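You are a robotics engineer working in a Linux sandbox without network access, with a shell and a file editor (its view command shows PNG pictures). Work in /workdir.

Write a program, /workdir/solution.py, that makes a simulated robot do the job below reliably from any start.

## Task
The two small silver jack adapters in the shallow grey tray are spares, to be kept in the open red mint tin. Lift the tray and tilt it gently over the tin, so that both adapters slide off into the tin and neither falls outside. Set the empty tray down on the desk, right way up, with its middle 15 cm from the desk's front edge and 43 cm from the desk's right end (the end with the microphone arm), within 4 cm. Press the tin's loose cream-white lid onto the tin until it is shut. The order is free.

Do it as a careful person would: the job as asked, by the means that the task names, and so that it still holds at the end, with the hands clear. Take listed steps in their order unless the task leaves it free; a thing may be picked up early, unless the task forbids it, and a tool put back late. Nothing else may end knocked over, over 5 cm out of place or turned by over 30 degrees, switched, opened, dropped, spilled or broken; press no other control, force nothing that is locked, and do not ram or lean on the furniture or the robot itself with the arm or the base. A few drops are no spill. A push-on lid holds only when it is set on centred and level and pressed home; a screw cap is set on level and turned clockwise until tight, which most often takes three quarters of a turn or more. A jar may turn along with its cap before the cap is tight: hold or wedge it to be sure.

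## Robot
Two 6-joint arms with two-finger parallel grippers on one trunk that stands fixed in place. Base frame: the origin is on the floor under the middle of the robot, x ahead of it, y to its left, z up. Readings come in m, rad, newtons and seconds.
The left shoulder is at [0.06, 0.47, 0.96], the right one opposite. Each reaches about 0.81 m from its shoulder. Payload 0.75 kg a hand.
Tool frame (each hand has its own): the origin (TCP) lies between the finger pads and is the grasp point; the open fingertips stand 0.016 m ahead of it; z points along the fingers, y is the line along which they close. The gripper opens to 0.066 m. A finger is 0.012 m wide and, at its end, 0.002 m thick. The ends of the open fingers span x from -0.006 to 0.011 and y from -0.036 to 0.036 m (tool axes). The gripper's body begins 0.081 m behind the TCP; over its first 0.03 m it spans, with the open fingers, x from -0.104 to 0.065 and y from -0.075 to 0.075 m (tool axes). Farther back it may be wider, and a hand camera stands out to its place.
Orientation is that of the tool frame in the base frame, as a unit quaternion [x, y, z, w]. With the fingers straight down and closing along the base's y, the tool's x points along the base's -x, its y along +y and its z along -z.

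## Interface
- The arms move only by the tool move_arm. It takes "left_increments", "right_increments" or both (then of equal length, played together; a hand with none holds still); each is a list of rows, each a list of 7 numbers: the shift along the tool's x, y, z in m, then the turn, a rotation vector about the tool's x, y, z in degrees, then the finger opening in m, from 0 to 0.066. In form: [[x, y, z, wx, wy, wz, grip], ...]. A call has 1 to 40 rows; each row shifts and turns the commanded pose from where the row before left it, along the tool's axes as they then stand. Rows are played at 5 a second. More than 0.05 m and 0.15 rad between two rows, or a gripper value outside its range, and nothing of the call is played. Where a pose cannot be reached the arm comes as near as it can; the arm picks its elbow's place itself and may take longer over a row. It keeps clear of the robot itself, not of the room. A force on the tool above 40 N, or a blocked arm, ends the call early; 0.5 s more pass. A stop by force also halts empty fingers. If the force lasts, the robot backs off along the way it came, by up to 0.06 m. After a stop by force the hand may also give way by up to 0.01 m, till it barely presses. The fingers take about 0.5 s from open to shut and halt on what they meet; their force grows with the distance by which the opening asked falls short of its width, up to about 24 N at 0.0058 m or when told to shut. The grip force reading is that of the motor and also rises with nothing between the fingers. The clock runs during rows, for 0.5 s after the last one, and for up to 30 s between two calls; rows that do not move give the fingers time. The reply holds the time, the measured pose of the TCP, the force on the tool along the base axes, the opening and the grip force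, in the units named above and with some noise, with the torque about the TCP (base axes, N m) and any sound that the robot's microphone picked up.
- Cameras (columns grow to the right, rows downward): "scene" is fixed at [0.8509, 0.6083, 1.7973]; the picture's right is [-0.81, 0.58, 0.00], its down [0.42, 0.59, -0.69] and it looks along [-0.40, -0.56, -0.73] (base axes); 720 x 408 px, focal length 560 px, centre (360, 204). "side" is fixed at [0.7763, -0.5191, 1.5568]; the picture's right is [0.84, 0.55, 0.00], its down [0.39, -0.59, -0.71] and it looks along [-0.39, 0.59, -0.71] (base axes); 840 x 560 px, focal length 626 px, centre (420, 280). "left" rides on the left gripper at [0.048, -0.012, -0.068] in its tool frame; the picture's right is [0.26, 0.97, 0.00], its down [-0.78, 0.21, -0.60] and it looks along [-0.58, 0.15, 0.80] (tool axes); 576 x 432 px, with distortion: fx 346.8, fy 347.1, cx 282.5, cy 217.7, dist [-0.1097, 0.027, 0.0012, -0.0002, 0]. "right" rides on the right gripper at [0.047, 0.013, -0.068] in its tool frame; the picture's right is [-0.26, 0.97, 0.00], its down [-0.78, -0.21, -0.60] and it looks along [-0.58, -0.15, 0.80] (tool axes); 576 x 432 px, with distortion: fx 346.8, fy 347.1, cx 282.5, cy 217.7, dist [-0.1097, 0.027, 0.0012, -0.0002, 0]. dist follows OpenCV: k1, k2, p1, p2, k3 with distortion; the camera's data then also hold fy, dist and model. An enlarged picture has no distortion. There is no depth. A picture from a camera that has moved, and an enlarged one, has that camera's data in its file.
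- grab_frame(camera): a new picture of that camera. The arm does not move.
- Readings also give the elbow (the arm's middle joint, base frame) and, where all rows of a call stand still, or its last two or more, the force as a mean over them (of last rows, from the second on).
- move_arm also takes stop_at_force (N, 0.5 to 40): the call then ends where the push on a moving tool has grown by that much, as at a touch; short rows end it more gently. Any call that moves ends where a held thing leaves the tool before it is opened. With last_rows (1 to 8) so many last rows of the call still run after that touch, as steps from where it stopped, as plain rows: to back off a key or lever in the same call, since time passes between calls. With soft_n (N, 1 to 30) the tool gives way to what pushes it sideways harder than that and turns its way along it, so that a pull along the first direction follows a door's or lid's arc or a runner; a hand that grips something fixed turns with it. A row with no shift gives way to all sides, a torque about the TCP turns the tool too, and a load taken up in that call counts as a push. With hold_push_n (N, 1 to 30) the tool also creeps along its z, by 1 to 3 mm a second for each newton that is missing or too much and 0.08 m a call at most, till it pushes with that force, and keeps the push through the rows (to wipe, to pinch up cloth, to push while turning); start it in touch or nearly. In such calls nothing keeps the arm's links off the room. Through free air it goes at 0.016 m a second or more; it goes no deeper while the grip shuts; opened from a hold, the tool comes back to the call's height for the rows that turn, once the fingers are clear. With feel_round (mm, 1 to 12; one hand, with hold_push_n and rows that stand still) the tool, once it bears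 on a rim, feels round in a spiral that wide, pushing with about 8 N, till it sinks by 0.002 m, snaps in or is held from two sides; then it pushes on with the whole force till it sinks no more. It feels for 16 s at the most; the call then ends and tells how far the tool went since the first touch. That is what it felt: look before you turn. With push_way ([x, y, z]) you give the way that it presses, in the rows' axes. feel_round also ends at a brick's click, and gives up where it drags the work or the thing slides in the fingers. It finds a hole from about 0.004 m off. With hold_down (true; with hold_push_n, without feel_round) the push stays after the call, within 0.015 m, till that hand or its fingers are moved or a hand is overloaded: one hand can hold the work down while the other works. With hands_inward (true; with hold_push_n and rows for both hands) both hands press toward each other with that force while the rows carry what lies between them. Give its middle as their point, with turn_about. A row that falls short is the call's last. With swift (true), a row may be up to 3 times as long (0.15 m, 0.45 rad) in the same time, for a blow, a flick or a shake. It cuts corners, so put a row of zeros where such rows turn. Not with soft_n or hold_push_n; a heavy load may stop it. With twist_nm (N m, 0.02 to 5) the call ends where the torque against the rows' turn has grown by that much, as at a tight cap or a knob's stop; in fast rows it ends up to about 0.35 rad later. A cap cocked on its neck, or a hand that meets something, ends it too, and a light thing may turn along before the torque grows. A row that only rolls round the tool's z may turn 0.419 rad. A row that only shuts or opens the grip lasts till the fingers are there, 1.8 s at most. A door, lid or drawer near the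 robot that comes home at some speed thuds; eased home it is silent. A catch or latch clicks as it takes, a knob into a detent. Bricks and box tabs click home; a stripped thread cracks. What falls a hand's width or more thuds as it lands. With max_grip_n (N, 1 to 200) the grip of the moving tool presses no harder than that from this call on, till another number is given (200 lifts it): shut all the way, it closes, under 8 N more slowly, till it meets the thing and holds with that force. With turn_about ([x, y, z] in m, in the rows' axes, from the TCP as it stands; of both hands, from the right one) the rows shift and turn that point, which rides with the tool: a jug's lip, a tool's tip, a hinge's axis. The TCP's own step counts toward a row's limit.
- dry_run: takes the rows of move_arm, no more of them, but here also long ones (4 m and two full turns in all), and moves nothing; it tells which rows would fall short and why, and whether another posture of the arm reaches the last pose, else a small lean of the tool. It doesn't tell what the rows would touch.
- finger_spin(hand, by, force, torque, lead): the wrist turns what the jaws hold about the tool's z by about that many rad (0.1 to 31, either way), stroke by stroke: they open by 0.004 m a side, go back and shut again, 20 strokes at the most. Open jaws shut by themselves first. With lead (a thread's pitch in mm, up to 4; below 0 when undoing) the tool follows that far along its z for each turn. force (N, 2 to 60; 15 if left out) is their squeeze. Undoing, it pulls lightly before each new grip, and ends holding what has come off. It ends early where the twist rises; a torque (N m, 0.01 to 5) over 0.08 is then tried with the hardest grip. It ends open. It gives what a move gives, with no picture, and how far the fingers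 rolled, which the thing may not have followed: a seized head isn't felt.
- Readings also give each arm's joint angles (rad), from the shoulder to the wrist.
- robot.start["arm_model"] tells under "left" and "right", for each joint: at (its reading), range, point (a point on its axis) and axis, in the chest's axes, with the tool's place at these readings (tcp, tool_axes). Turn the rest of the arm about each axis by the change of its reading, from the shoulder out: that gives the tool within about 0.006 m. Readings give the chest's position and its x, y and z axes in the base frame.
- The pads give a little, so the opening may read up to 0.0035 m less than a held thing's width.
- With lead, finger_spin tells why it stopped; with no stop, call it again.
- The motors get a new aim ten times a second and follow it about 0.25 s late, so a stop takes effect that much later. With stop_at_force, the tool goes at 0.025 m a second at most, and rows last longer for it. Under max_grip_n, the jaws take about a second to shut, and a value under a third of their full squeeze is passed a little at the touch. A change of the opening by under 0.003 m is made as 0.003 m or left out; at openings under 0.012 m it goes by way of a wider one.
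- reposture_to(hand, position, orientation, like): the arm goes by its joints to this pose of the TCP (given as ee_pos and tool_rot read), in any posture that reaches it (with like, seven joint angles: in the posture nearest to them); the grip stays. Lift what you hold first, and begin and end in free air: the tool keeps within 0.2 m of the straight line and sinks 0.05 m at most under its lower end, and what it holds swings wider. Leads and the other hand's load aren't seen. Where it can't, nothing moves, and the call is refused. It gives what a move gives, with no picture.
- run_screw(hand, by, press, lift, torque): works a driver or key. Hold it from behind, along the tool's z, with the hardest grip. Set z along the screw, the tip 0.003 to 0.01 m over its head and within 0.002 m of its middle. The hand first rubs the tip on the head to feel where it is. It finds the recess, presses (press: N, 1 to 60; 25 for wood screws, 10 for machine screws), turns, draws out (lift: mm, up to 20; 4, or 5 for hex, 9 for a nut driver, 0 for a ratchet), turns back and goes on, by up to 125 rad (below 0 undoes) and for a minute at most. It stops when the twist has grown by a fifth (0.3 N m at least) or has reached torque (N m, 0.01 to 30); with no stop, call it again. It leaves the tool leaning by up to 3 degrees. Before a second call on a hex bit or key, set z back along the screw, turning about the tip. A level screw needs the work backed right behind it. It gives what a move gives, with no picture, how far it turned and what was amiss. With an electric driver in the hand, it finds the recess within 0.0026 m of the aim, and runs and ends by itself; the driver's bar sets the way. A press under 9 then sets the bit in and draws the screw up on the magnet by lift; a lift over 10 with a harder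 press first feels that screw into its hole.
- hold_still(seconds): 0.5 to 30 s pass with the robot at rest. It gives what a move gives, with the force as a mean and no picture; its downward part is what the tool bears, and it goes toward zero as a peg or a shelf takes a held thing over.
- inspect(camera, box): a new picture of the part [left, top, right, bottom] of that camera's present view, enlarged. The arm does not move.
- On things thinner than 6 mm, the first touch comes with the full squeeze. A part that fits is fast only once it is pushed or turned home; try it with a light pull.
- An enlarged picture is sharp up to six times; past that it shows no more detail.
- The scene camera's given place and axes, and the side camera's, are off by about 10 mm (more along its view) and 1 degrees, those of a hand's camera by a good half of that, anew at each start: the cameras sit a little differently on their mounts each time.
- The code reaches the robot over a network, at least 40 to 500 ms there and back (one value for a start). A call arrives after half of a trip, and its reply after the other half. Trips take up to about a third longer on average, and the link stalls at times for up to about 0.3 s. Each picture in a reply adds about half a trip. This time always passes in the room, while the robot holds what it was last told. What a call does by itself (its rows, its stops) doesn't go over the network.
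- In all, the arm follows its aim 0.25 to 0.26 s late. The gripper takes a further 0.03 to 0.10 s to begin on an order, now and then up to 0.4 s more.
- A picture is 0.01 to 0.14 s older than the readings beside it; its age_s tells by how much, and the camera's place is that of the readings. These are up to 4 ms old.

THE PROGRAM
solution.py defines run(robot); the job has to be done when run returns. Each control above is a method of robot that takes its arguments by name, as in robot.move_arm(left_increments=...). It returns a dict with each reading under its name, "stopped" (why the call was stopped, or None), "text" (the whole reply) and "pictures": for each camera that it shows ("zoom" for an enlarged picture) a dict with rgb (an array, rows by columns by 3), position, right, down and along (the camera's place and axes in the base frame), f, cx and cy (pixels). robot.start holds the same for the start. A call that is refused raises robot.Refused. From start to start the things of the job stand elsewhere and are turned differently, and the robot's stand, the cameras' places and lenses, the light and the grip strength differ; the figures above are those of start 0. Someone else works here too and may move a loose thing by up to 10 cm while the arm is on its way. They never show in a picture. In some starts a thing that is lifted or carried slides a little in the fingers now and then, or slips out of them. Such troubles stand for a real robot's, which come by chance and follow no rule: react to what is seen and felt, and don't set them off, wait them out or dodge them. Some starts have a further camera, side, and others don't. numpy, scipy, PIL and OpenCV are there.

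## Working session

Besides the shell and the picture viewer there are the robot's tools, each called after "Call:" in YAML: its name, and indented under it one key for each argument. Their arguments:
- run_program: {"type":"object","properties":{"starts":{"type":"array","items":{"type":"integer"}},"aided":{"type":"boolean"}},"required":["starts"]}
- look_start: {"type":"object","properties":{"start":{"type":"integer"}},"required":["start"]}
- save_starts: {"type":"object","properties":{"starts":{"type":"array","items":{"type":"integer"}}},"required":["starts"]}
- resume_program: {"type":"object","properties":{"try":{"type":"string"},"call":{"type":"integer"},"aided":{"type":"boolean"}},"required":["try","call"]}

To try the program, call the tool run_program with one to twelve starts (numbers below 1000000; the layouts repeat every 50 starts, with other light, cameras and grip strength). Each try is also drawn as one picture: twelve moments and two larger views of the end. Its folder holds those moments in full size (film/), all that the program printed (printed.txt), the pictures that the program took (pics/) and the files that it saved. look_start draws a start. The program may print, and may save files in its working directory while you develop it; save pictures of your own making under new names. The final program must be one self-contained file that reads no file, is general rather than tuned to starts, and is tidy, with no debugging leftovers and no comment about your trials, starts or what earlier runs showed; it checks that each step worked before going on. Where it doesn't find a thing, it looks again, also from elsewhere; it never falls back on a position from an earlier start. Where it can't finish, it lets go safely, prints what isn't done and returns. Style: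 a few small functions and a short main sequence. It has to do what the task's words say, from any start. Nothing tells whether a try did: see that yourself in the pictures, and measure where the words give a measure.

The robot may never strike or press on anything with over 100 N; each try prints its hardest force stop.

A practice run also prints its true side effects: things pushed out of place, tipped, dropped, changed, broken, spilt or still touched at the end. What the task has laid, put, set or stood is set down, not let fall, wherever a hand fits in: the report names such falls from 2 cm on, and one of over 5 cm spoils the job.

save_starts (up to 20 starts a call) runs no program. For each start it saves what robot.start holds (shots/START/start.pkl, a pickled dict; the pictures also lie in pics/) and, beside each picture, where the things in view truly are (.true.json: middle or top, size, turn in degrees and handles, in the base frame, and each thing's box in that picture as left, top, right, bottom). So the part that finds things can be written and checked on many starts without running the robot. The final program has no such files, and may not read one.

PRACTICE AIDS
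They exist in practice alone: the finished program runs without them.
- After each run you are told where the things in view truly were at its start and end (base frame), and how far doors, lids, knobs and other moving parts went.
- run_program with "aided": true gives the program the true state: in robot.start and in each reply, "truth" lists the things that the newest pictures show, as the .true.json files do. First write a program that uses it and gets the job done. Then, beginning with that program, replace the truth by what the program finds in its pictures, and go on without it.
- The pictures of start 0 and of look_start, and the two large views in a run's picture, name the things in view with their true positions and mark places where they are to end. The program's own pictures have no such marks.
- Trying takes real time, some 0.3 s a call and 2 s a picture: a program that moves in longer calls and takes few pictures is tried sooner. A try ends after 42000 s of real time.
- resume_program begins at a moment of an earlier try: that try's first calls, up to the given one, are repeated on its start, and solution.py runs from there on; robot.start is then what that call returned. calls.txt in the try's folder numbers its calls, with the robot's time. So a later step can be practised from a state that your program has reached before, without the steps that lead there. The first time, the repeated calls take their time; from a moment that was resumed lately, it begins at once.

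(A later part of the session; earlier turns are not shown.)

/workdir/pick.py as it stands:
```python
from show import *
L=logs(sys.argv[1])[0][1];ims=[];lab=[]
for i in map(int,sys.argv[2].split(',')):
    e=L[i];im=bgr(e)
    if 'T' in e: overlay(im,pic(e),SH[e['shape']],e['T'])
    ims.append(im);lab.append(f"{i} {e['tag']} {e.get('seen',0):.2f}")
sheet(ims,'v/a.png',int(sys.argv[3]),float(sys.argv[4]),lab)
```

Call:
run_program:
  starts: [21,4,14,17,22,23,24,26]
  aided: true

```text
start 21: the program ran to its end; ended at 525 s after 460 calls; force stops 0; side effects: none; picture: runs/045_start21/film.png
truly, at the start (base frame, m): badge blank tray middle [0.45, -0.13, 0.807], turned -90.0 degrees; mint tin middle [0.562, -0.034, 0.835], turned -47.0 degrees; jack adapter middle [0.45, -0.146, 0.809], turned -90.0 degrees; jack adapter middle [0.459, -0.121, 0.809], turned -90.0 degrees; studio desk top [0.47, 0.04, 0.8], turned -90.0 degrees; microphone boom middle [0.472, -0.286, 1.223], turned to 45.0 degrees (shut -5.0, open 45.0); mint tin lid middle [0.45, 0.15, 0.806], turned -90.0 degrees; gate pedal footswitch middle [0.616, -0.142, 0.847], slid to -0.0 (shut 0.0, open 0.004); microphone arm middle [0.345, -0.579, 0.965], turned to -20.0 degrees (shut -20.0, open 80.0); preamp power switch middle [0.682, -0.239, 0.911], turned to 38.0 degrees (shut 0.0, open 38.0); headphones middle [0.471, 0.395, 0.842], turned -70.0 degrees
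truly, at the end (base frame, m): badge blank tray middle [0.441, -0.238, 0.807], turned -121.0 degrees; mint tin middle [0.566, -0.035, 0.835], turned -47.0 degrees; jack adapter middle [0.575, -0.032, 0.808], turned 143.0 degrees; jack adapter middle [0.559, -0.048, 0.808], turned 128.0 degrees; studio desk top [0.47, 0.04, 0.8], turned -90.0 degrees; headphones middle [0.471, 0.395, 0.842], turned -70.0 degrees; microphone arm middle [0.345, -0.579, 0.965], turned to -20.0 degrees (shut -20.0, open 80.0); microphone boom middle [0.472, -0.286, 1.223], turned to 45.0 degrees (shut -5.0, open 45.0); computer mouse middle [0.39, -0.43, 0.679], turned -98.0 degrees; right arrow key middle [0.317, -0.041, 0.678], slid to -0.0 (shut 0.0, open 0.002); headphone lead middle [0.445, 0.573, 0.808]; down arrow key middle [0.317, -0.022, 0.678], slid to -0.0 (shut 0.0, open 0.002); up arrow key middle [0.337, -0.022, 0.678], slid to -0.0 (shut 0.0, open 0.002); computer keyboard middle [0.359, 0.12, 0.667], turned -90.0 degrees; left arrow key middle [0.317, -0.002, 0.678], slid to -0.0 (shut 0.0, open 0.002); mint tin lid middle [0.566, -0.035, 0.876], turned -47.0 degrees
truly, parts that move: microphone boom turns from -5 (shut) to 45 (open) degrees: 45 at the start, 45 to 45 on the way, 45 at the end; gate pedal footswitch slides from 0 (shut) to 4 (open) mm: -0 at the start, -0 to -0 on the way, -0 at the end; microphone arm turns from -20 (shut) to 80 (open) degrees: -20 at the start, -20 to -20 on the way, -20 at the end; preamp power switch turns from 0 (shut) to 38 (open) degrees: 38 at the start, 38 to 38 on the way, 38 at the end; right control key slides from 0 (shut) to 2 (open) mm: -0 at the start, -0 to -0 on the way, -0 at the end; function key slides from 0 (shut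) to 2 (open) mm: -0 at the start, -0 to -0 on the way, -0 at the end; left alt key slides from 0 (shut) to 2 (open) mm: -0 at the start, -0 to -0 on the way, -0 at the end; space bar slides from 0 (shut) to 2 (open) mm: -0 at the start, -0 to -0 on the way, -0 at the end
Trouble: the right arm has stopped in row 8 (right hand): the held thing left the tool; the commanded pose is now the measured one.
The job is done.

start 4: the program ran to its end; ended at 615 s after 532 calls; force stops 0; side effects: none; picture: runs/045_start4/film.png
truly, at the start (base frame, m): badge blank tray middle [0.4, -0.18, 0.807], turned -90.0 degrees; mint tin middle [0.514, 0.035, 0.835], turned 129.0 degrees; jack adapter middle [0.4, -0.196, 0.809], turned -90.0 degrees; jack adapter middle [0.409, -0.171, 0.809], turned -90.0 degrees; studio desk top [0.42, -0.01, 0.8], turned -90.0 degrees; microphone boom middle [0.422, -0.336, 1.223], turned to 45.0 degrees (shut -5.0, open 45.0); mint tin lid middle [0.4, 0.1, 0.806], turned -90.0 degrees; headphones middle [0.421, 0.345, 0.842], turned -70.0 degrees; gate pedal footswitch middle [0.566, -0.192, 0.847], slid to -0.0 (shut 0.0, open 0.004); pick box lid middle [0.62, -0.035, 0.849], turned -78.0 degrees; chorus pedal footswitch middle [0.596, -0.117, 0.847], slid to -0.0 (shut 0.0, open 0.004)
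truly, at the end (base frame, m): badge blank tray middle [0.384, -0.296, 0.807], turned -115.0 degrees; mint tin middle [0.525, 0.03, 0.835], turned 125.0 degrees; jack adapter middle [0.53, 0.032, 0.808], turned 114.0 degrees; jack adapter middle [0.517, 0.024, 0.808], turned -59.0 degrees; studio desk top [0.42, -0.01, 0.8], turned -90.0 degrees; headphones middle [0.421, 0.345, 0.842], turned -70.0 degrees; microphone boom middle [0.422, -0.336, 1.223], turned to 45.0 degrees (shut -5.0, open 45.0); headphone lead middle [0.395, 0.523, 0.808]; right arrow key middle [0.267, -0.091, 0.678], slid to -0.0 (shut 0.0, open 0.002); microphone arm middle [0.295, -0.629, 0.965], turned to -20.0 degrees (shut -20.0, open 80.0); down arrow key middle [0.267, -0.072, 0.678], slid to -0.0 (shut 0.0, open 0.002); left arrow key middle [0.267, -0.052, 0.678], slid to -0.0 (shut 0.0, open 0.002); gate pedal footswitch middle [0.566, -0.192, 0.847], slid to -0.0 (shut 0.0, open 0.004); space bar middle [0.267, 0.11, 0.678], slid to -0.0 (shut 0.0, open 0.002); right control key middle [0.267, 0.004, 0.678], slid to -0.0 (shut 0.0, open 0.002); mint tin lid middle [0.525, 0.03, 0.876], turned -53.0 degrees
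truly, parts that move: microphone boom turns from -5 (shut) to 45 (open) degrees: 45 at the start, 45 to 45 on the way, 45 at the end; gate pedal footswitch slides from 0 (shut) to 4 (open) mm: -0 at the start, -0 to -0 on the way, -0 at the end; chorus pedal footswitch slides from 0 (shut) to 4 (open) mm: -0 at the start, -0 to -0 on the way, -0 at the end; right arrow key slides from 0 (shut) to 2 (open) mm: -0 at the start, -0 to -0 on the way, -0 at the end; down arrow key slides from 0 (shut) to 2 (open) mm: -0 at the start, -0 to -0 on the way, -0 at the end; left arrow key slides from 0 (shut) to 2 (open) mm: -0 at the start, -0 to -0 on the way, -0 at the end; monitor controller mono switch turns from 0 (shut) to 38 (open) degrees: -0 at the start, -0 to -0 on the way, -0 at the end; monitor controller mute switch turns from 0 (shut) to 38 (open) degrees: -0 at the start, -0 to -0 on the way, -0 at the end
Trouble: the lid does not hold.
The job is done.

start 14: the program ran to its end; ended at 406 s after 349 calls; force stops 0; side effects: none; picture: runs/045_start14/film.png
truly, at the start (base frame, m): badge blank tray middle [0.45, -0.13, 0.807], turned -90.0 degrees; mint tin middle [0.557, 0.056, 0.835], turned -96.0 degrees; jack adapter middle [0.45, -0.146, 0.809], turned -90.0 degrees; jack adapter middle [0.459, -0.121, 0.809], turned -90.0 degrees; studio desk top [0.47, 0.04, 0.8], turned -90.0 degrees; microphone boom middle [0.472, -0.286, 1.223], turned to 45.0 degrees (shut -5.0, open 45.0); mint tin lid middle [0.45, 0.15, 0.806], turned -90.0 degrees; headphones middle [0.471, 0.395, 0.842], turned -70.0 degrees
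truly, at the end (base frame, m): badge blank tray middle [0.451, -0.254, 0.807], turned -115.0 degrees; mint tin middle [0.559, 0.051, 0.835], turned -94.0 degrees; jack adapter middle [0.574, 0.053, 0.808], turned 90.0 degrees; jack adapter middle [0.544, 0.051, 0.808], turned 84.0 degrees; studio desk top [0.47, 0.04, 0.8], turned -90.0 degrees; headphones middle [0.471, 0.395, 0.842], turned -70.0 degrees; microphone arm middle [0.345, -0.579, 0.965], turned to -20.0 degrees (shut -20.0, open 80.0); microphone boom middle [0.472, -0.286, 1.223], turned to 45.0 degrees (shut -5.0, open 45.0); computer mouse middle [0.39, -0.43, 0.679], turned -98.0 degrees; right arrow key middle [0.317, -0.041, 0.678], slid to -0.0 (shut 0.0, open 0.002); headphone lead middle [0.445, 0.573, 0.808]; computer keyboard middle [0.359, 0.12, 0.667], turned -90.0 degrees; mint tin lid middle [0.559, 0.051, 0.876], turned -94.0 degrees; gate pedal footswitch middle [0.616, -0.142, 0.847], slid to -0.0 (shut 0.0, open 0.004)
truly, parts that move: microphone boom turns from -5 (shut) to 45 (open) degrees: 45 at the start, 45 to 45 on the way, 45 at the end; microphone arm turns from -20 (shut) to 80 (open) degrees: -20 at the start, -20 to -20 on the way, -20 at the end; right arrow key slides from 0 (shut) to 2 (open) mm: -0 at the start, -0 to -0 on the way, -0 at the end; down arrow key slides from 0 (shut) to 2 (open) mm: -0 at the start, -0 to -0 on the way, -0 at the end; function key slides from 0 (shut) to 2 (open) mm: -0 at the start, -0 to -0 on the way, -0 at the end; c key slides from 0 (shut) to 2 (open) mm: -0 at the start, -0 to -0 on the way, -0 at the end; v key slides from 0 (shut) to 2 (open) mm: -0 at the start, -0 to -0 on the way, -0 at the end; left alt key slides from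 0 (shut) to 2 (open) mm: -0 at the start, -0 to -0 on the way, -0 at the end
The job is done.

start 17: the program ran to its end; ended at 433 s after 371 calls; force stops 0; side effects: none; picture: runs/045_start17/film.png
truly, at the start (base frame, m): badge blank tray middle [0.45, -0.18, 0.807], turned -90.0 degrees; mint tin middle [0.551, 0.077, 0.835], turned 103.0 degrees; jack adapter middle [0.45, -0.196, 0.809], turned -90.0 degrees; jack adapter middle [0.459, -0.171, 0.809], turned -90.0 degrees; studio desk top [0.47, -0.01, 0.8], turned -90.0 degrees; microphone boom middle [0.472, -0.336, 1.223], turned to 45.0 degrees (shut -5.0, open 45.0); mint tin lid middle [0.45, 0.1, 0.806], turned -90.0 degrees; headphones middle [0.471, 0.344, 0.842], turned -70.0 degrees; gate pedal footswitch middle [0.616, -0.192, 0.847], slid to -0.0 (shut 0.0, open 0.004); chorus pedal footswitch middle [0.646, -0.118, 0.847], slid to -0.0 (shut 0.0, open 0.004); preamp power switch middle [0.682, -0.29, 0.911], turned to 38.0 degrees (shut 0.0, open 38.0)
truly, at the end (base frame, m): badge blank tray middle [0.43, -0.293, 0.807], turned -113.0 degrees; mint tin middle [0.571, 0.076, 0.835], turned 102.0 degrees; jack adapter middle [0.577, 0.072, 0.808], turned 82.0 degrees; jack adapter middle [0.57, 0.08, 0.819], turned -168.0 degrees; studio desk top [0.47, -0.01, 0.8], turned -90.0 degrees; headphones middle [0.471, 0.344, 0.842], turned -70.0 degrees; microphone boom middle [0.472, -0.336, 1.223], turned to 45.0 degrees (shut -5.0, open 45.0); right arrow key middle [0.317, -0.091, 0.678], slid to -0.0 (shut 0.0, open 0.002); headphone lead middle [0.446, 0.523, 0.808]; microphone arm middle [0.344, -0.629, 0.965], turned to -20.0 degrees (shut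 -20.0, open 80.0); down arrow key middle [0.317, -0.072, 0.678], slid to -0.0 (shut 0.0, open 0.002); up arrow key middle [0.337, -0.072, 0.678], slid to -0.0 (shut 0.0, open 0.002); left arrow key middle [0.317, -0.052, 0.678], slid to -0.0 (shut 0.0, open 0.002); computer mouse middle [0.39, -0.48, 0.679], turned -98.0 degrees; right shift key middle [0.341, -0.006, 0.678], slid to -0.0 (shut 0.0, open 0.002); gate pedal footswitch middle [0.616, -0.192, 0.847], slid to -0.0 (shut 0.0, open 0.004)
truly, parts that move: microphone boom turns from -5 (shut) to 45 (open) degrees: 45 at the start, 45 to 45 on the way, 45 at the end; gate pedal footswitch slides from 0 (shut) to 4 (open) mm: -0 at the start, -0 to -0 on the way, -0 at the end; chorus pedal footswitch slides from 0 (shut) to 4 (open) mm: -0 at the start, -0 to -0 on the way, -0 at the end; preamp power switch turns from 0 (shut) to 38 (open) degrees: 38 at the start, 38 to 38 on the way, 38 at the end; right arrow key slides from 0 (shut) to 2 (open) mm: -0 at the start, -0 to -0 on the way, -0 at the end; down arrow key slides from 0 (shut) to 2 (open) mm: -0 at the start, -0 to -0 on the way, -0 at the end; left arrow key slides from 0 (shut) to 2 (open) mm: -0 at the start, -0 to -0 on the way, -0 at the end; left alt key slides from 0 (shut) to 2 (open) mm: -0 at the start, -0 to -0 on the way, -0 at the end
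Trouble: the left hand has missed its grasp.
The job is done.

start 22: the program ran to its end; ended at 585 s after 428 calls; force stops 0; side effects: none; picture: runs/045_start22/film.png
truly, at the start (base frame, m): badge blank tray middle [0.4, -0.13, 0.807], turned -90.0 degrees; mint tin middle [0.494, 0.075, 0.835], turned -135.0 degrees; jack adapter middle [0.4, -0.146, 0.809], turned -90.0 degrees; jack adapter middle [0.409, -0.121, 0.809], turned -90.0 degrees; studio desk top [0.42, 0.04, 0.8], turned -90.0 degrees; microphone boom middle [0.422, -0.286, 1.223], turned to 45.0 degrees (shut -5.0, open 45.0); mint tin lid middle [0.4, 0.15, 0.806], turned -90.0 degrees; gate pedal footswitch middle [0.566, -0.142, 0.847], slid to -0.0 (shut 0.0, open 0.004); preamp power switch middle [0.632, -0.239, 0.911], turned to 38.0 degrees (shut 0.0, open 38.0); preamp phantom switch middle [0.632, -0.285, 0.902], turned to -0.0 degrees (shut 0.0, open 38.0); headphones middle [0.421, 0.395, 0.842], turned -70.0 degrees; chorus pedal footswitch middle [0.596, -0.067, 0.847], slid to -0.0 (shut 0.0, open 0.004); preamp pad switch middle [0.632, -0.329, 0.902], turned to -0.0 degrees (shut 0.0, open 38.0); gate pedal middle [0.6, -0.145, 0.82], turned -95.0 degrees; gate pedal depth knob middle [0.633, -0.163, 0.848], turned to 108.0 degrees (shut 0.0, open 270.0); gate pedal level knob middle [0.635, -0.133, 0.848], turned to 108.0 degrees (shut 0.0, open 270.0)
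truly, at the end (base frame, m): badge blank tray middle [0.404, -0.256, 0.807], turned -113.0 degrees; mint tin middle [0.494, 0.08, 0.835], turned -136.0 degrees; jack adapter middle [0.499, 0.067, 0.808], turned 44.0 degrees; jack adapter middle [0.486, 0.092, 0.827], turned -43.0 degrees; studio desk top [0.42, 0.04, 0.8], turned -90.0 degrees; headphones middle [0.421, 0.395, 0.842], turned -70.0 degrees; microphone arm middle [0.295, -0.579, 0.965], turned to -20.0 degrees (shut -20.0, open 80.0); microphone boom middle [0.422, -0.286, 1.223], turned to 45.0 degrees (shut -5.0, open 45.0); mint tin lid middle [0.494, 0.08, 0.876], turned -138.0 degrees; headphone lead middle [0.395, 0.573, 0.808]; right arrow key middle [0.267, -0.041, 0.678], slid to -0.0 (shut 0.0, open 0.002); gate pedal footswitch middle [0.566, -0.142, 0.847], slid to -0.0 (shut 0.0, open 0.004); computer keyboard middle [0.309, 0.12, 0.667], turned -90.0 degrees; preamp phantom switch middle [0.632, -0.285, 0.902], turned to -0.0 degrees (shut 0.0, open 38.0); preamp pad switch middle [0.632, -0.329, 0.902], turned to -0.0 degrees (shut 0.0, open 38.0); vocal microphone lead middle [0.448, -0.608, 0.824]
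truly, parts that move: microphone boom turns from -5 (shut) to 45 (open) degrees: 45 at the start, 45 to 45 on the way, 45 at the end; gate pedal footswitch slides from 0 (shut) to 4 (open) mm: -0 at the start, -0 to -0 on the way, -0 at the end; preamp power switch turns from 0 (shut) to 38 (open) degrees: 38 at the start, 38 to 38 on the way, 38 at the end; preamp phantom switch turns from 0 (shut) to 38 (open) degrees: -0 at the start, -0 to -0 on the way, -0 at the end; chorus pedal footswitch slides from 0 (shut) to 4 (open) mm: -0 at the start, -0 to -0 on the way, -0 at the end; preamp pad switch turns from 0 (shut) to 38 (open) degrees: -0 at the start, -0 to -0 on the way, -0 at the end; gate pedal depth knob turns from 0 (shut) to 270 (open) degrees: 108 at the start, 108 to 108 on the way, 108 at the end; gate pedal level knob turns from 0 (shut) to 270 (open) degrees: 108 at the start, 108 to 108 on the way, 108 at the end
Trouble: the tray and the edges of the desk are not seen together.
The job is done.

start 23: the program ran to its end; ended at 513 s after 385 calls; force stops 0; side effects: none; picture: runs/045_start23/film.png
truly, at the start (base frame, m): badge blank tray middle [0.45, -0.13, 0.807], turned -90.0 degrees; mint tin middle [0.533, 0.118, 0.835], turned 74.0 degrees; jack adapter middle [0.45, -0.146, 0.809], turned -90.0 degrees; jack adapter middle [0.459, -0.121, 0.809], turned -90.0 degrees; studio desk top [0.47, 0.04, 0.8], turned -90.0 degrees; microphone boom middle [0.472, -0.286, 1.223], turned to 45.0 degrees (shut -5.0, open 45.0); mint tin lid middle [0.45, 0.15, 0.806], turned -90.0 degrees; headphones middle [0.471, 0.395, 0.842], turned -70.0 degrees
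truly, at the end (base frame, m): badge blank tray middle [0.446, -0.228, 0.807], turned -111.0 degrees; mint tin middle [0.547, 0.12, 0.835], turned 82.0 degrees; jack adapter middle [0.562, 0.124, 0.808], turned 81.0 degrees; jack adapter middle [0.534, 0.123, 0.808], turned -97.0 degrees; studio desk top [0.47, 0.04, 0.8], turned -90.0 degrees; headphones middle [0.471, 0.395, 0.842], turned -70.0 degrees; microphone arm middle [0.345, -0.579, 0.965], turned to -20.0 degrees (shut -20.0, open 80.0); left control key middle [0.317, 0.286, 0.678], slid to -0.0 (shut 0.0, open 0.002); left alt key middle [0.317, 0.257, 0.678], slid to -0.0 (shut 0.0, open 0.002); microphone boom middle [0.472, -0.286, 1.223], turned to 45.0 degrees (shut -5.0, open 45.0); function key middle [0.317, 0.232, 0.678], slid to -0.0 (shut 0.0, open 0.002); c key middle [0.341, 0.221, 0.678], slid to -0.0 (shut 0.0, open 0.002); v key middle [0.341, 0.201, 0.678], slid to -0.0 (shut 0.0, open 0.002); b key middle [0.341, 0.182, 0.678], slid to -0.0 (shut 0.0, open 0.002); computer mouse middle [0.39, -0.43, 0.679], turned -98.0 degrees; space bar middle [0.317, 0.16, 0.678], slid to -0.0 (shut 0.0, open 0.002)
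truly, parts that move: microphone boom turns from -5 (shut) to 45 (open) degrees: 45 at the start, 45 to 45 on the way, 45 at the end; microphone arm turns from -20 (shut) to 80 (open) degrees: -20 at the start, -20 to -20 on the way, -20 at the end; function key slides from 0 (shut) to 2 (open) mm: -0 at the start, -0 to -0 on the way, -0 at the end; v key slides from 0 (shut) to 2 (open) mm: -0 at the start, -0 to -0 on the way, -0 at the end; c key slides from 0 (shut) to 2 (open) mm: -0 at the start, -0 to -0 on the way, -0 at the end; space bar slides from 0 (shut) to 2 (open) mm: -0 at the start, -0 to -0 on the way, -0 at the end; left alt key slides from 0 (shut) to 2 (open) mm: -0 at the start, -0 to -0 on the way, -0 at the end; b key slides from 0 (shut) to 2 (open) mm: -0 at the start, -0 to -0 on the way, -0 at the end
The job is done.

start 24: the program ran to its end; ended at 604 s after 470 calls; force stops 0; side effects: none; picture: runs/045_start24/film.png
truly, at the start (base frame, m): badge blank tray middle [0.45, -0.13, 0.807], turned -90.0 degrees; mint tin middle [0.517, 0.072, 0.835], turned 12.0 degrees; jack adapter middle [0.45, -0.146, 0.809], turned -90.0 degrees; jack adapter middle [0.459, -0.121, 0.809], turned -90.0 degrees; studio desk top [0.47, 0.04, 0.8], turned -90.0 degrees; microphone boom middle [0.472, -0.286, 1.223], turned to 45.0 degrees (shut -5.0, open 45.0); mint tin lid middle [0.45, 0.15, 0.806], turned -90.0 degrees; headphones middle [0.471, 0.395, 0.842], turned -70.0 degrees; space bar middle [0.317, 0.16, 0.678], slid to -0.0 (shut 0.0, open 0.002)
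truly, at the end (base frame, m): badge blank tray middle [0.416, -0.248, 0.807], turned -117.0 degrees; mint tin middle [0.424, 0.003, 0.835], turned -90.0 degrees; jack adapter middle [0.422, 0.001, 0.808], turned -90.0 degrees; jack adapter middle [0.409, 0.003, 0.808], turned 87.0 degrees; studio desk top [0.47, 0.04, 0.8], turned -90.0 degrees; headphones middle [0.471, 0.395, 0.842], turned -70.0 degrees; left alt key middle [0.317, 0.257, 0.678], slid to -0.0 (shut 0.0, open 0.002); function key middle [0.317, 0.232, 0.678], slid to -0.0 (shut 0.0, open 0.002); microphone boom middle [0.472, -0.286, 1.223], turned to 45.0 degrees (shut -5.0, open 45.0); mint tin lid middle [0.424, 0.003, 0.876], turned -90.0 degrees; space bar middle [0.317, 0.16, 0.678], slid to -0.0 (shut 0.0, open 0.002); computer mouse middle [0.39, -0.43, 0.679], turned -98.0 degrees; right arrow key middle [0.317, -0.041, 0.678], slid to -0.0 (shut 0.0, open 0.002); down arrow key middle [0.317, -0.022, 0.678], slid to -0.0 (shut 0.0, open 0.002); headphone lead middle [0.445, 0.573, 0.808]; right alt key middle [0.317, 0.084, 0.678], slid to -0.0 (shut 0.0, open 0.002)
truly, parts that move: microphone boom turns from -5 (shut) to 45 (open) degrees: 45 at the start, 45 to 45 on the way, 45 at the end; space bar slides from 0 (shut) to 2 (open) mm: -0 at the start, -0 to -0 on the way, -0 at the end; microphone arm turns from -20 (shut) to 80 (open) degrees: -20 at the start, -20 to -20 on the way, -20 at the end; left arrow key slides from 0 (shut) to 2 (open) mm: -0 at the start, -0 to -0 on the way, -0 at the end; right arrow key slides from 0 (shut) to 2 (open) mm: -0 at the start, -0 to -0 on the way, -0 at the end; down arrow key slides from 0 (shut) to 2 (open) mm: -0 at the start,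 -0 to -0 on the way, -0 at the end; function key slides from 0 (shut) to 2 (open) mm: -0 at the start, -0 to -0 on the way, -0 at the end; v key slides from 0 (shut) to 2 (open) mm: -0 at the start, -0 to -0 on the way, -0 at the end
Trouble: the right arm has stopped in row 1 (right hand): the held thing left the tool; the commanded pose is now the measured one.
Trouble: the right hand has missed its grasp.
Trouble: the right hand has missed its grasp.
Trouble: the right hand has missed its grasp.
Trouble: the right hand has missed its grasp.
Trouble: the right hand has missed its grasp.
Trouble: the right hand has missed its grasp.
Trouble: the right hand has missed its grasp.
Trouble: the right hand has missed its grasp.
Trouble: the right hand has missed its grasp.
Trouble: the right hand has missed its grasp.
Not done: shutting the tin, putting the tin back.

start 26: the program ran to its end; ended at 981 s after 544 calls; force stops 0; side effects: none; picture: runs/045_start26/film.png
truly, at the start (base frame, m): badge blank tray middle [0.45, -0.13, 0.807], turned -90.0 degrees; mint tin middle [0.365, 0.042, 0.835], turned -153.0 degrees; jack adapter middle [0.45, -0.146, 0.809], turned -90.0 degrees; jack adapter middle [0.459, -0.121, 0.809], turned -90.0 degrees; studio desk top [0.47, 0.04, 0.8], turned -90.0 degrees; microphone boom middle [0.472, -0.286, 1.223], turned to 45.0 degrees (shut -5.0, open 45.0); mint tin lid middle [0.45, 0.15, 0.806], turned -90.0 degrees; headphones middle [0.471, 0.394, 0.842], turned -70.0 degrees
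truly, at the end (base frame, m): badge blank tray middle [0.45, -0.251, 0.807], turned -113.0 degrees; mint tin middle [0.44, 0.03, 0.835], turned -91.0 degrees; jack adapter middle [0.457, -0.241, 0.808], turned -114.0 degrees; jack adapter middle [0.353, -0.009, 0.804], turned 33.0 degrees; studio desk top [0.47, 0.04, 0.8], turned -90.0 degrees; headphones middle [0.471, 0.394, 0.842], turned -70.0 degrees; microphone arm middle [0.344, -0.579, 0.965], turned to -20.0 degrees (shut -20.0, open 80.0); mint tin lid middle [0.45, 0.15, 0.806], turned -90.0 degrees; microphone boom middle [0.472, -0.286, 1.223], turned to 45.0 degrees (shut -5.0, open 45.0); right arrow key middle [0.317, -0.041, 0.678], slid to -0.0 (shut 0.0, open 0.002); down arrow key middle [0.317, -0.022, 0.678], slid to -0.0 (shut 0.0, open 0.002); up arrow key middle [0.337, -0.022, 0.678], slid to -0.0 (shut 0.0, open 0.002); headphone lead middle [0.446, 0.573, 0.808]; left arrow key middle [0.317, -0.002, 0.678], slid to -0.0 (shut 0.0, open 0.002); computer keyboard middle [0.359, 0.12, 0.667], turned -90.0 degrees; gate pedal footswitch middle [0.616, -0.142, 0.847], slid to -0.0 (shut 0.0, open 0.004)
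truly, parts that move: microphone boom turns from -5 (shut) to 45 (open) degrees: 45 at the start, 45 to 45 on the way, 45 at the end; microphone arm turns from -20 (shut) to 80 (open) degrees: -20 at the start, -20 to -20 on the way, -20 at the end; right arrow key slides from 0 (shut) to 2 (open) mm: -0 at the start, -0 to -0 on the way, -0 at the end; down arrow key slides from 0 (shut) to 2 (open) mm: -0 at the start, -0 to -0 on the way, -0 at the end; function key slides from 0 (shut) to 2 (open) mm: -0 at the start, -0 to -0 on the way, -0 at the end; v key slides from 0 (shut) to 2 (open) mm: -0 at the start, -0 to -0 on the way, -0 at the end; c key slides from 0 (shut) to 2 (open) mm: -0 at the start, -0 to -0 on the way, -0 at the end; left alt key slides from 0 (shut) to 2 (open) mm: -0 at the start, -0 to -0 on the way, -0 at the end
Trouble: the adapters are not both seen in the tin.
Trouble: the adapter is not seen from close by.
Trouble: the adapter is not seen from close by.
Trouble: the adapter is not seen from close by.
Trouble: the adapter is not seen from close by.
Trouble: the adapter is not seen from close by.
Trouble: the adapter is not seen from close by.
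Trouble: the adapter is not seen from close by.
Trouble: the adapter is not seen from close by.
Trouble: the adapter is not found.
Not done: pouring the adapters into the tin, setting the tray down at its goal, shutting the tin, putting the tin back, seeing both adapters in the tin.
```

```bash
cd /workdir; for s in 21 4 14 17 22 23 24 26; do echo == $s; grep -E "DESK|TRAY|LIDON|red_un|MIC|ANCHOR|view_desk TROUBLE" runs/045_start$s/trace.txt | cut -c1-110 | head -16; done
```

```text
== 21
13 DESK (27, 0.29) tray rel 162,546,0/0,0,90 true 160,550
17 TRAY miss False true 160,550
22 view_desk TROUBLE the tray is not seen at the height of the desk
27 DESK (30, 0.24) tray rel 162,546,0/0,0,90 true 160,550
42 TRAY miss 111,38,0/0,0,25 true 160,550
75 TRAY miss -15,1,0/0,0,-0 true 141,422
148 TRAY miss -28,-0,0/0,0,-4 true 136,411
180 TRAY miss 7,2,0/0,0,0 true 149,443
315 TRAY miss 7,-0,0/0,0,-5 true 151,442
325 TRAY miss 7,-1,0/0,0,-5 true 151,442
385 LIDON 0,0,71/0,0,-0
431 red_unchanged 0.90
== 4
13 DESK (27, 0.29) tray rel 162,546,0/0,0,90 true 160,550
17 TRAY miss False true 160,550
22 view_desk TROUBLE the tray is not seen standing near its place
27 DESK (30, 0.24) tray rel 162,546,0/0,0,90 true 160,550
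42 TRAY miss 110,38,0/0,0,25 true 160,550
76 TRAY miss -14,4,0/0,0,0 true 140,423
222 TRAY miss -27,2,0/0,0,-2 true 136,410
232 TRAY miss -27,2,0/0,0,-2 true 136,410
264 TRAY miss -2,5,0/0,0,1 true 144,434
328 LIDON -5,-3,70/0,0,0
372 red_unchanged 0.46
399 red_unchanged 0.43
449 LIDON 0,0,71/0,0,1
499 red_unchanged 0.66
== 14
13 DESK (27, 0.29) tray rel 162,544,-0/0,0,89 true 160,550
17 TRAY miss False true 160,550
23 DESK (27, 0.28) tray rel 162,546,0/0,0,90 true 160,550
38 TRAY miss 110,39,0/0,0,22 true 160,550
73 TRAY miss -10,-7,0/0,0,2 true 152,422
219 TRAY miss -2,-14,0/0,0,-2 true 161,426
229 TRAY miss -2,-14,0/0,0,-3 true 161,426
270 LIDON 0,-0,70/0,0,0
317 red_unchanged 0.94
== 17
13 DESK (27, 0.29) tray rel 162,544,0/0,0,90 true 160,550
17 TRAY miss False true 160,550
22 DESK (27, 0.28) tray rel 162,546,0/0,0,90 true 160,550
37 TRAY miss 111,38,0/0,0,27 true 160,550
70 TRAY miss -10,6,0/0,0,1 true 138,427
214 TRAY miss 0,9,0/0,0,4 true 140,437
224 TRAY miss 1,9,0/0,0,4 true 140,437
284 LIDON -2,1,70/0,0,0
323 red_unchanged 0.93
== 22
13 view_desk TROUBLE the tray is not seen standing near its place
18 view_desk TROUBLE the tray is not seen standing near its place
23 DESK (30, 0.24) tray rel 164,556,0/0,0,89 true 160,550
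27 TRAY miss False true 160,550
32 view_desk TROUBLE the tray is not seen standing near its place
37 DESK (33, 0.32) tray rel 162,542,0/0,0,89 true 160,550
41 TRAY miss False true 160,550
46 view_desk TROUBLE the tray is not seen standing near its place
60 view_desk TROUBLE the tray is not seen standing near its place
65 view_desk TROUBLE the tray is not seen standing near its place
70 DESK (30, 0.24) tray rel 164,554,0/0,0,89 true 160,550
74 TRAY miss False true 160,550
79 view_desk TROUBLE the tray is not seen standing near its place
84 DESK (33, 0.32) tray rel 162,544,-0/0,0,90 true 160,550
99 TRAY miss 110,37,0/0,0,19 true 160,550
134 TRAY miss -9,-12,0/0,0,2 true 158,423
== 23
13 DESK (27, 0.29) tray rel 160,544,0/0,0,90 true 160,550
17 TRAY miss False true 160,550
22 DESK (27, 0.28) tray rel 148,520,0/0,0,88 true 160,550
26 TRAY miss False true 160,550
31 DESK (30, 0.24) tray rel 148,526,0/0,0,89 true 160,550
46 TRAY miss 86,42,0/0,0,25 true 160,550
80 TRAY miss -11,3,0/0,0,2 true 156,443
239 TRAY miss -3,8,0/0,0,4 true 156,452
249 TRAY miss -3,7,0/0,0,4 true 156,452
306 LIDON -1,-0,71/0,0,1
353 red_unchanged 0.91
== 24
13 DESK (27, 0.29) tray rel 160,546,-0/0,0,90 true 160,550
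17 TRAY miss False true 160,550
23 DESK (27, 0.28) tray rel 160,546,0/0,0,90 true 160,550
38 TRAY miss 111,41,0/0,0,29 true 160,550
64 TRAY miss 109,40,0/0,0,29 true 160,550
97 TRAY miss -10,11,0/0,0,0 true 135,429
240 TRAY miss -11,22,0/0,0,3 true 126,432
251 TRAY miss -5,20,0/0,0,2 true 126,432
301 ANCHOR left 430,21,885 0,-0,3 move
305 LIDON 0,0,70/0,0,-1
356 MIC 86 examine
369 MIC 85 examine
386 MIC 85 examine
400 MIC 86 examine
417 MIC 85 examine
431 MIC 85 examine
== 26
13 DESK (27, 0.29) tray rel 162,544,0/0,0,90 true 160,550
17 TRAY miss False true 160,550
23 DESK (27, 0.28) tray rel 162,546,0/0,0,90 true 160,550
39 TRAY miss 106,43,0/0,0,19 true 160,550
70 TRAY miss -13,-8,0/0,0,3 true 159,420
249 TRAY miss 0,-18,0/0,0,-3 true 171,429
273 TRAY miss 1,-16,0/0,0,-3 true 171,429
317 TRAY miss 2,-8,0/0,0,-5 true 160,429
342 TRAY miss -3,-5,0/0,0,-4 true 160,429
367 TRAY miss -4,-6,0/0,0,-4 true 160,429
400 TRAY miss 2,-9,0/0,0,-5 true 160,429
425 TRAY miss -3,-5,0/0,0,-4 true 160,429
450 TRAY miss -4,-6,0/0,0,-4 true 160,429
473 TRAY miss -4,-6,0/0,0,-4 true 160,429
502 TRAY miss -3,-5,0/0,0,-4 true 160,429
535 TRAY miss 2,-9,0/0,0,-5 true 160,429
```

```bash
cd /workdir; grep -E "POUR|took|TROUBLE|STOP|STEP|SOUND|marks|rings|bar" runs/045_start26/trace.txt | cut -c1-140 | head -60
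```

```text
17 #6 marks 6,-14
33 ==== STEP survey True [('tin', '365,42,800', -153), ('lid', '450,150,800', -90)]
39 #13 marks 9,-12
54 took tray right lean 20 to 445,-257,800/0,0,65
70 #17 marks 14,-6
79 took tin right lean 20 to 430,-0,800/0,0,85
113 took tray right lean 25 to 481,-0,947/-65,0,88
128 POUR 65 69 tin 431,6 lip -8,5 gap 50 ad ['-25,-1,131', '3,-5,136']
135 POUR 65 66 tin 431,6 lip 9,3 gap 44 ad ['-6,-3,125', '21,-8,131']
141 POUR 70 70 tin 431,6 lip 9,7 gap 38 ad ['-7,1,118', '20,-3,125']
147 POUR 78 80 tin 431,6 lip 13,9 gap 34 ad ['-3,4,112', '25,1,119']
153 POUR 86 86 tin 431,6 lip 18,15 gap 33 ad ['4,9,110', '32,9,118']
159 POUR 86 87 tin 431,6 lip 24,14 gap 41 ad ['9,7,119', '37,8,126']
160 SOUND heard: thud
165 POUR 93 94 tin 431,6 lip 27,21 gap 41 ad ['11,16,118', '-16,65,4']
172 POUR 93 82 tin 431,6 lip 20,30 gap 54 ad ['5,24,131', '-16,65,4']
178 POUR 93 92 tin 431,6 lip 8,26 gap 20 ad ['-9,22,97', '-16,65,4']
184 POUR 93 95 tin 431,6 lip 9,17 gap 36 ad ['-6,13,113', '-16,65,4']
190 POUR 100 96 tin 431,6 lip 8,19 gap 30 ad ['-7,14,107', '-16,65,4']
196 POUR 107 105 tin 431,6 lip 18,21 gap 27 ad ['3,16,105', '-16,65,4']
202 POUR 107 105 tin 431,6 lip 17,22 gap 36 ad ['3,17,113', '-16,65,4']
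208 POUR 114 112 tin 432,6 lip 23,19 gap 27 ad ['-1,34,4', '-15,79,4']
214 POUR 120 135 tin 432,6 lip 22,4 gap 19 ad ['-1,34,4', '-15,79,4']
220 POUR 120 123 tin 432,6 lip 18,7 gap 25 ad ['-1,34,4', '-15,79,4']
226 POUR 120 130 tin 432,6 lip 18,10 gap 23 ad ['-1,34,4', '-15,79,4']
249 #60 marks None
254 #62 rings 0
258 #64 rings 0
263 #66 rings 0
267 #67 bar none
269 #68 bar 379,-29,800/0,0,78
273 #70 marks None
275 #71 bar 395,-22,800/0,0,79
277 #72 bar none
288 took adapter right lean 10 to 460,-262,800/0,0,62
303 #73 bar none
305 #74 bar none
307 #75 bar none
309 #76 bar none
311 #77 bar none
313 #78 bar 334,-37,800/0,0,30
317 #80 marks 12,8
319 #81 bar none
321 #82 bar 336,-42,800/0,0,29
323 #83 bar none
325 #84 bar none
327 #85 bar none
329 #86 bar 336,-39,800/0,0,29
331 #87 bar none
333 #88 bar 336,-42,800/0,0,30
333 take TROUBLE the adapter is not seen from close by
336 #89 bar none
338 #90 bar 334,-41,800/0,0,27
342 #92 marks 15,11
344 #93 bar none
346 #94 bar 336,-42,800/0,0,28
348 #95 bar none
350 #96 bar none
352 #97 bar none
354 #98 bar 336,-40,800/0,0,30
```

```bash
cd /workdir; awk '$1>=100 && $1<=228' runs/045_start26/trace.txt | grep -v POUR| cut -c1-110; python3 pick.py 045_start26 $(awk '$1>=120 && $1<=200 && $4=="tilted" {printf "%s,", substr($2,2)}' runs/045_start26/trace.txt | sed 's/,$//') 4 0.8
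```

```text
100 #21 pour tin 0.98 432,-5,787/5,-1,84 G -1,1,-13 E 4,-12,-13/-5
103 #22 examine tray 0.76 448,-271,787/5,-1,68 G 11,-8,-13 E -1,-11,-13/-6
105 #23 take tray 0.34 456,-258,783/5,-1,68 G 8,13,-3 E 7,2,-17/-6
112 touch right 0,1,1 12
113 grip right 0.0022
113 took tray right lean 25 to 481,-0,947/-65,0,88
116 #24 watch_tin tin 0.99 437,-1,792/1,0,-92 G 0,1,-8 E 6,-7,-9/-1
127 #25 watch_tin tin 0.93 437,-1,791/-1,-0,88 G -0,4,-9 E 5,-7,-9/-1
129 #26 tilt_tray tilted 0.73 474,-30,947/-70,2,90 G -3,-17,6 E 19,-27,-19/-0
134 #27 watch_tin tin 0.95 437,-1,792/-1,-0,88 G -0,4,-8 E 5,-7,-8/-1
136 #28 tilt_tray tilted 0.76 480,-10,941/-67,-0,88 G 4,2,3 E 19,-25,-20/0
140 #29 watch_tin tin 0.90 437,-2,790/-1,-0,88 G 0,3,-10 E 6,-8,-10/-1
142 #30 tilt_tray tilted 0.74 473,-14,934/-68,0,88 G -4,1,-2 E 20,-28,-22/0
146 #31 watch_tin tin 0.92 437,-1,791/-0,-1,88 G 0,1,-9 E 6,-8,-9/-1
148 #32 tilt_tray tilted 0.66 470,-18,924/-80,1,87 G -0,-4,-9 E 26,-36,-29/-2
152 #33 watch_tin tin 0.76 437,-1,791/-1,-0,88 G 6,-2,-9 E 5,-8,-9/-1
154 #34 tilt_tray tilted 0.56 464,-17,917/-85,-1,89 G 2,-7,-12 E 30,-41,-36/-2
158 #35 watch_tin tin 0.97 437,-1,791/1,1,-92 G -0,1,-9 E 6,-8,-9/-1
160 #36 tilt_tray tilted 0.69 470,-13,924/-87,-0,90 G 6,0,-2 E 36,-44,-38/-1
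160 SOUND heard: thud
164 #37 watch_tin tin 0.99 437,-4,795/-1,-0,88 G -3,7,-5 E 6,-10,-5/-1
166 #38 tilt_tray tilted 0.62 461,-8,931/-107,-0,88 G 3,6,-1 E 40,-41,-32/-2
171 #39 watch_tin tin 0.99 437,-4,795/-1,-0,88 G -3,7,-5 E 5,-10,-5/-1
173 #40 tilt_tray tilted 0.69 457,-2,955/-82,-2,89 G -0,12,22 E 35,-28,-19/-0
177 #41 watch_tin tin 0.73 437,-4,795/-1,-0,88 G 6,1,-5 E 5,-10,-5/-1
179 #42 tilt_tray tilted 0.61 449,-16,917/-91,1,86 G -9,-1,-15 E 32,-30,-23/-2
183 #43 watch_tin tin 0.99 437,-4,795/-1,-0,88 G -6,10,-5 E 5,-10,-5/-1
185 #44 tilt_tray tilted 0.58 454,-14,936/-99,1,86 G -3,0,5 E 30,-29,-21/-4
189 #45 watch_tin tin 0.99 437,-4,795/-1,-0,88 G -6,10,-5 E 5,-10,-5/-1
191 #46 tilt_tray tilted 0.59 454,-19,928/-98,0,87 G 2,-5,-5 E 33,-33,-23/-5
195 #47 watch_tin tin 0.82 437,-4,795/-1,-0,88 G -3,7,-5 E 5,-10,-5/-1
197 #48 tilt_tray tilted 0.47 446,-6,924/-108,1,89 G -0,4,-7 E 34,-30,-25/-4
201 #49 watch_tin tin 0.98 437,-4,795/-1,-0,88 G -7,10,-5 E 5,-10,-5/-1
203 #50 tilt_tray tilted 0.53 443,-7,937/-107,-1,88 G -1,1,6 E 32,-30,-21/-4
207 #51 watch_tin tin 0.92 438,-5,795/1,-0,-91 G -5,10,-5 E 5,-10,-5/-1
209 #52 tilt_tray tilted 0.61 439,-1,937/-97,-1,90 G -1,2,6 E 30,-30,-10/-2
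213 #53 watch_tin tin 0.91 438,-4,795/-1,-0,89 G -5,7,-5 E 5,-10,-5/-1
215 #54 tilt_tray tilted 0.68 428,1,920/-133,1,89 G -8,3,-9 E 24,-27,-13/-1
219 #55 watch_tin tin 0.94 438,-4,795/-1,-0,89 G -5,7,-5 E 5,-10,-5/-1
221 #56 tilt_tray tilted 0.63 446,-1,930/-114,-0,89 G 9,1,2 E 35,-25,-14/-1
225 #57 watch_tin tin 0.93 438,-4,795/-1,-0,89 G -5,10,-5 E 5,-10,-5/-1
227 #58 tilt_tray tilted 0.63 441,-4,921/-123,1,88 G 4,0,-7 E 39,-27,-18/-2
```

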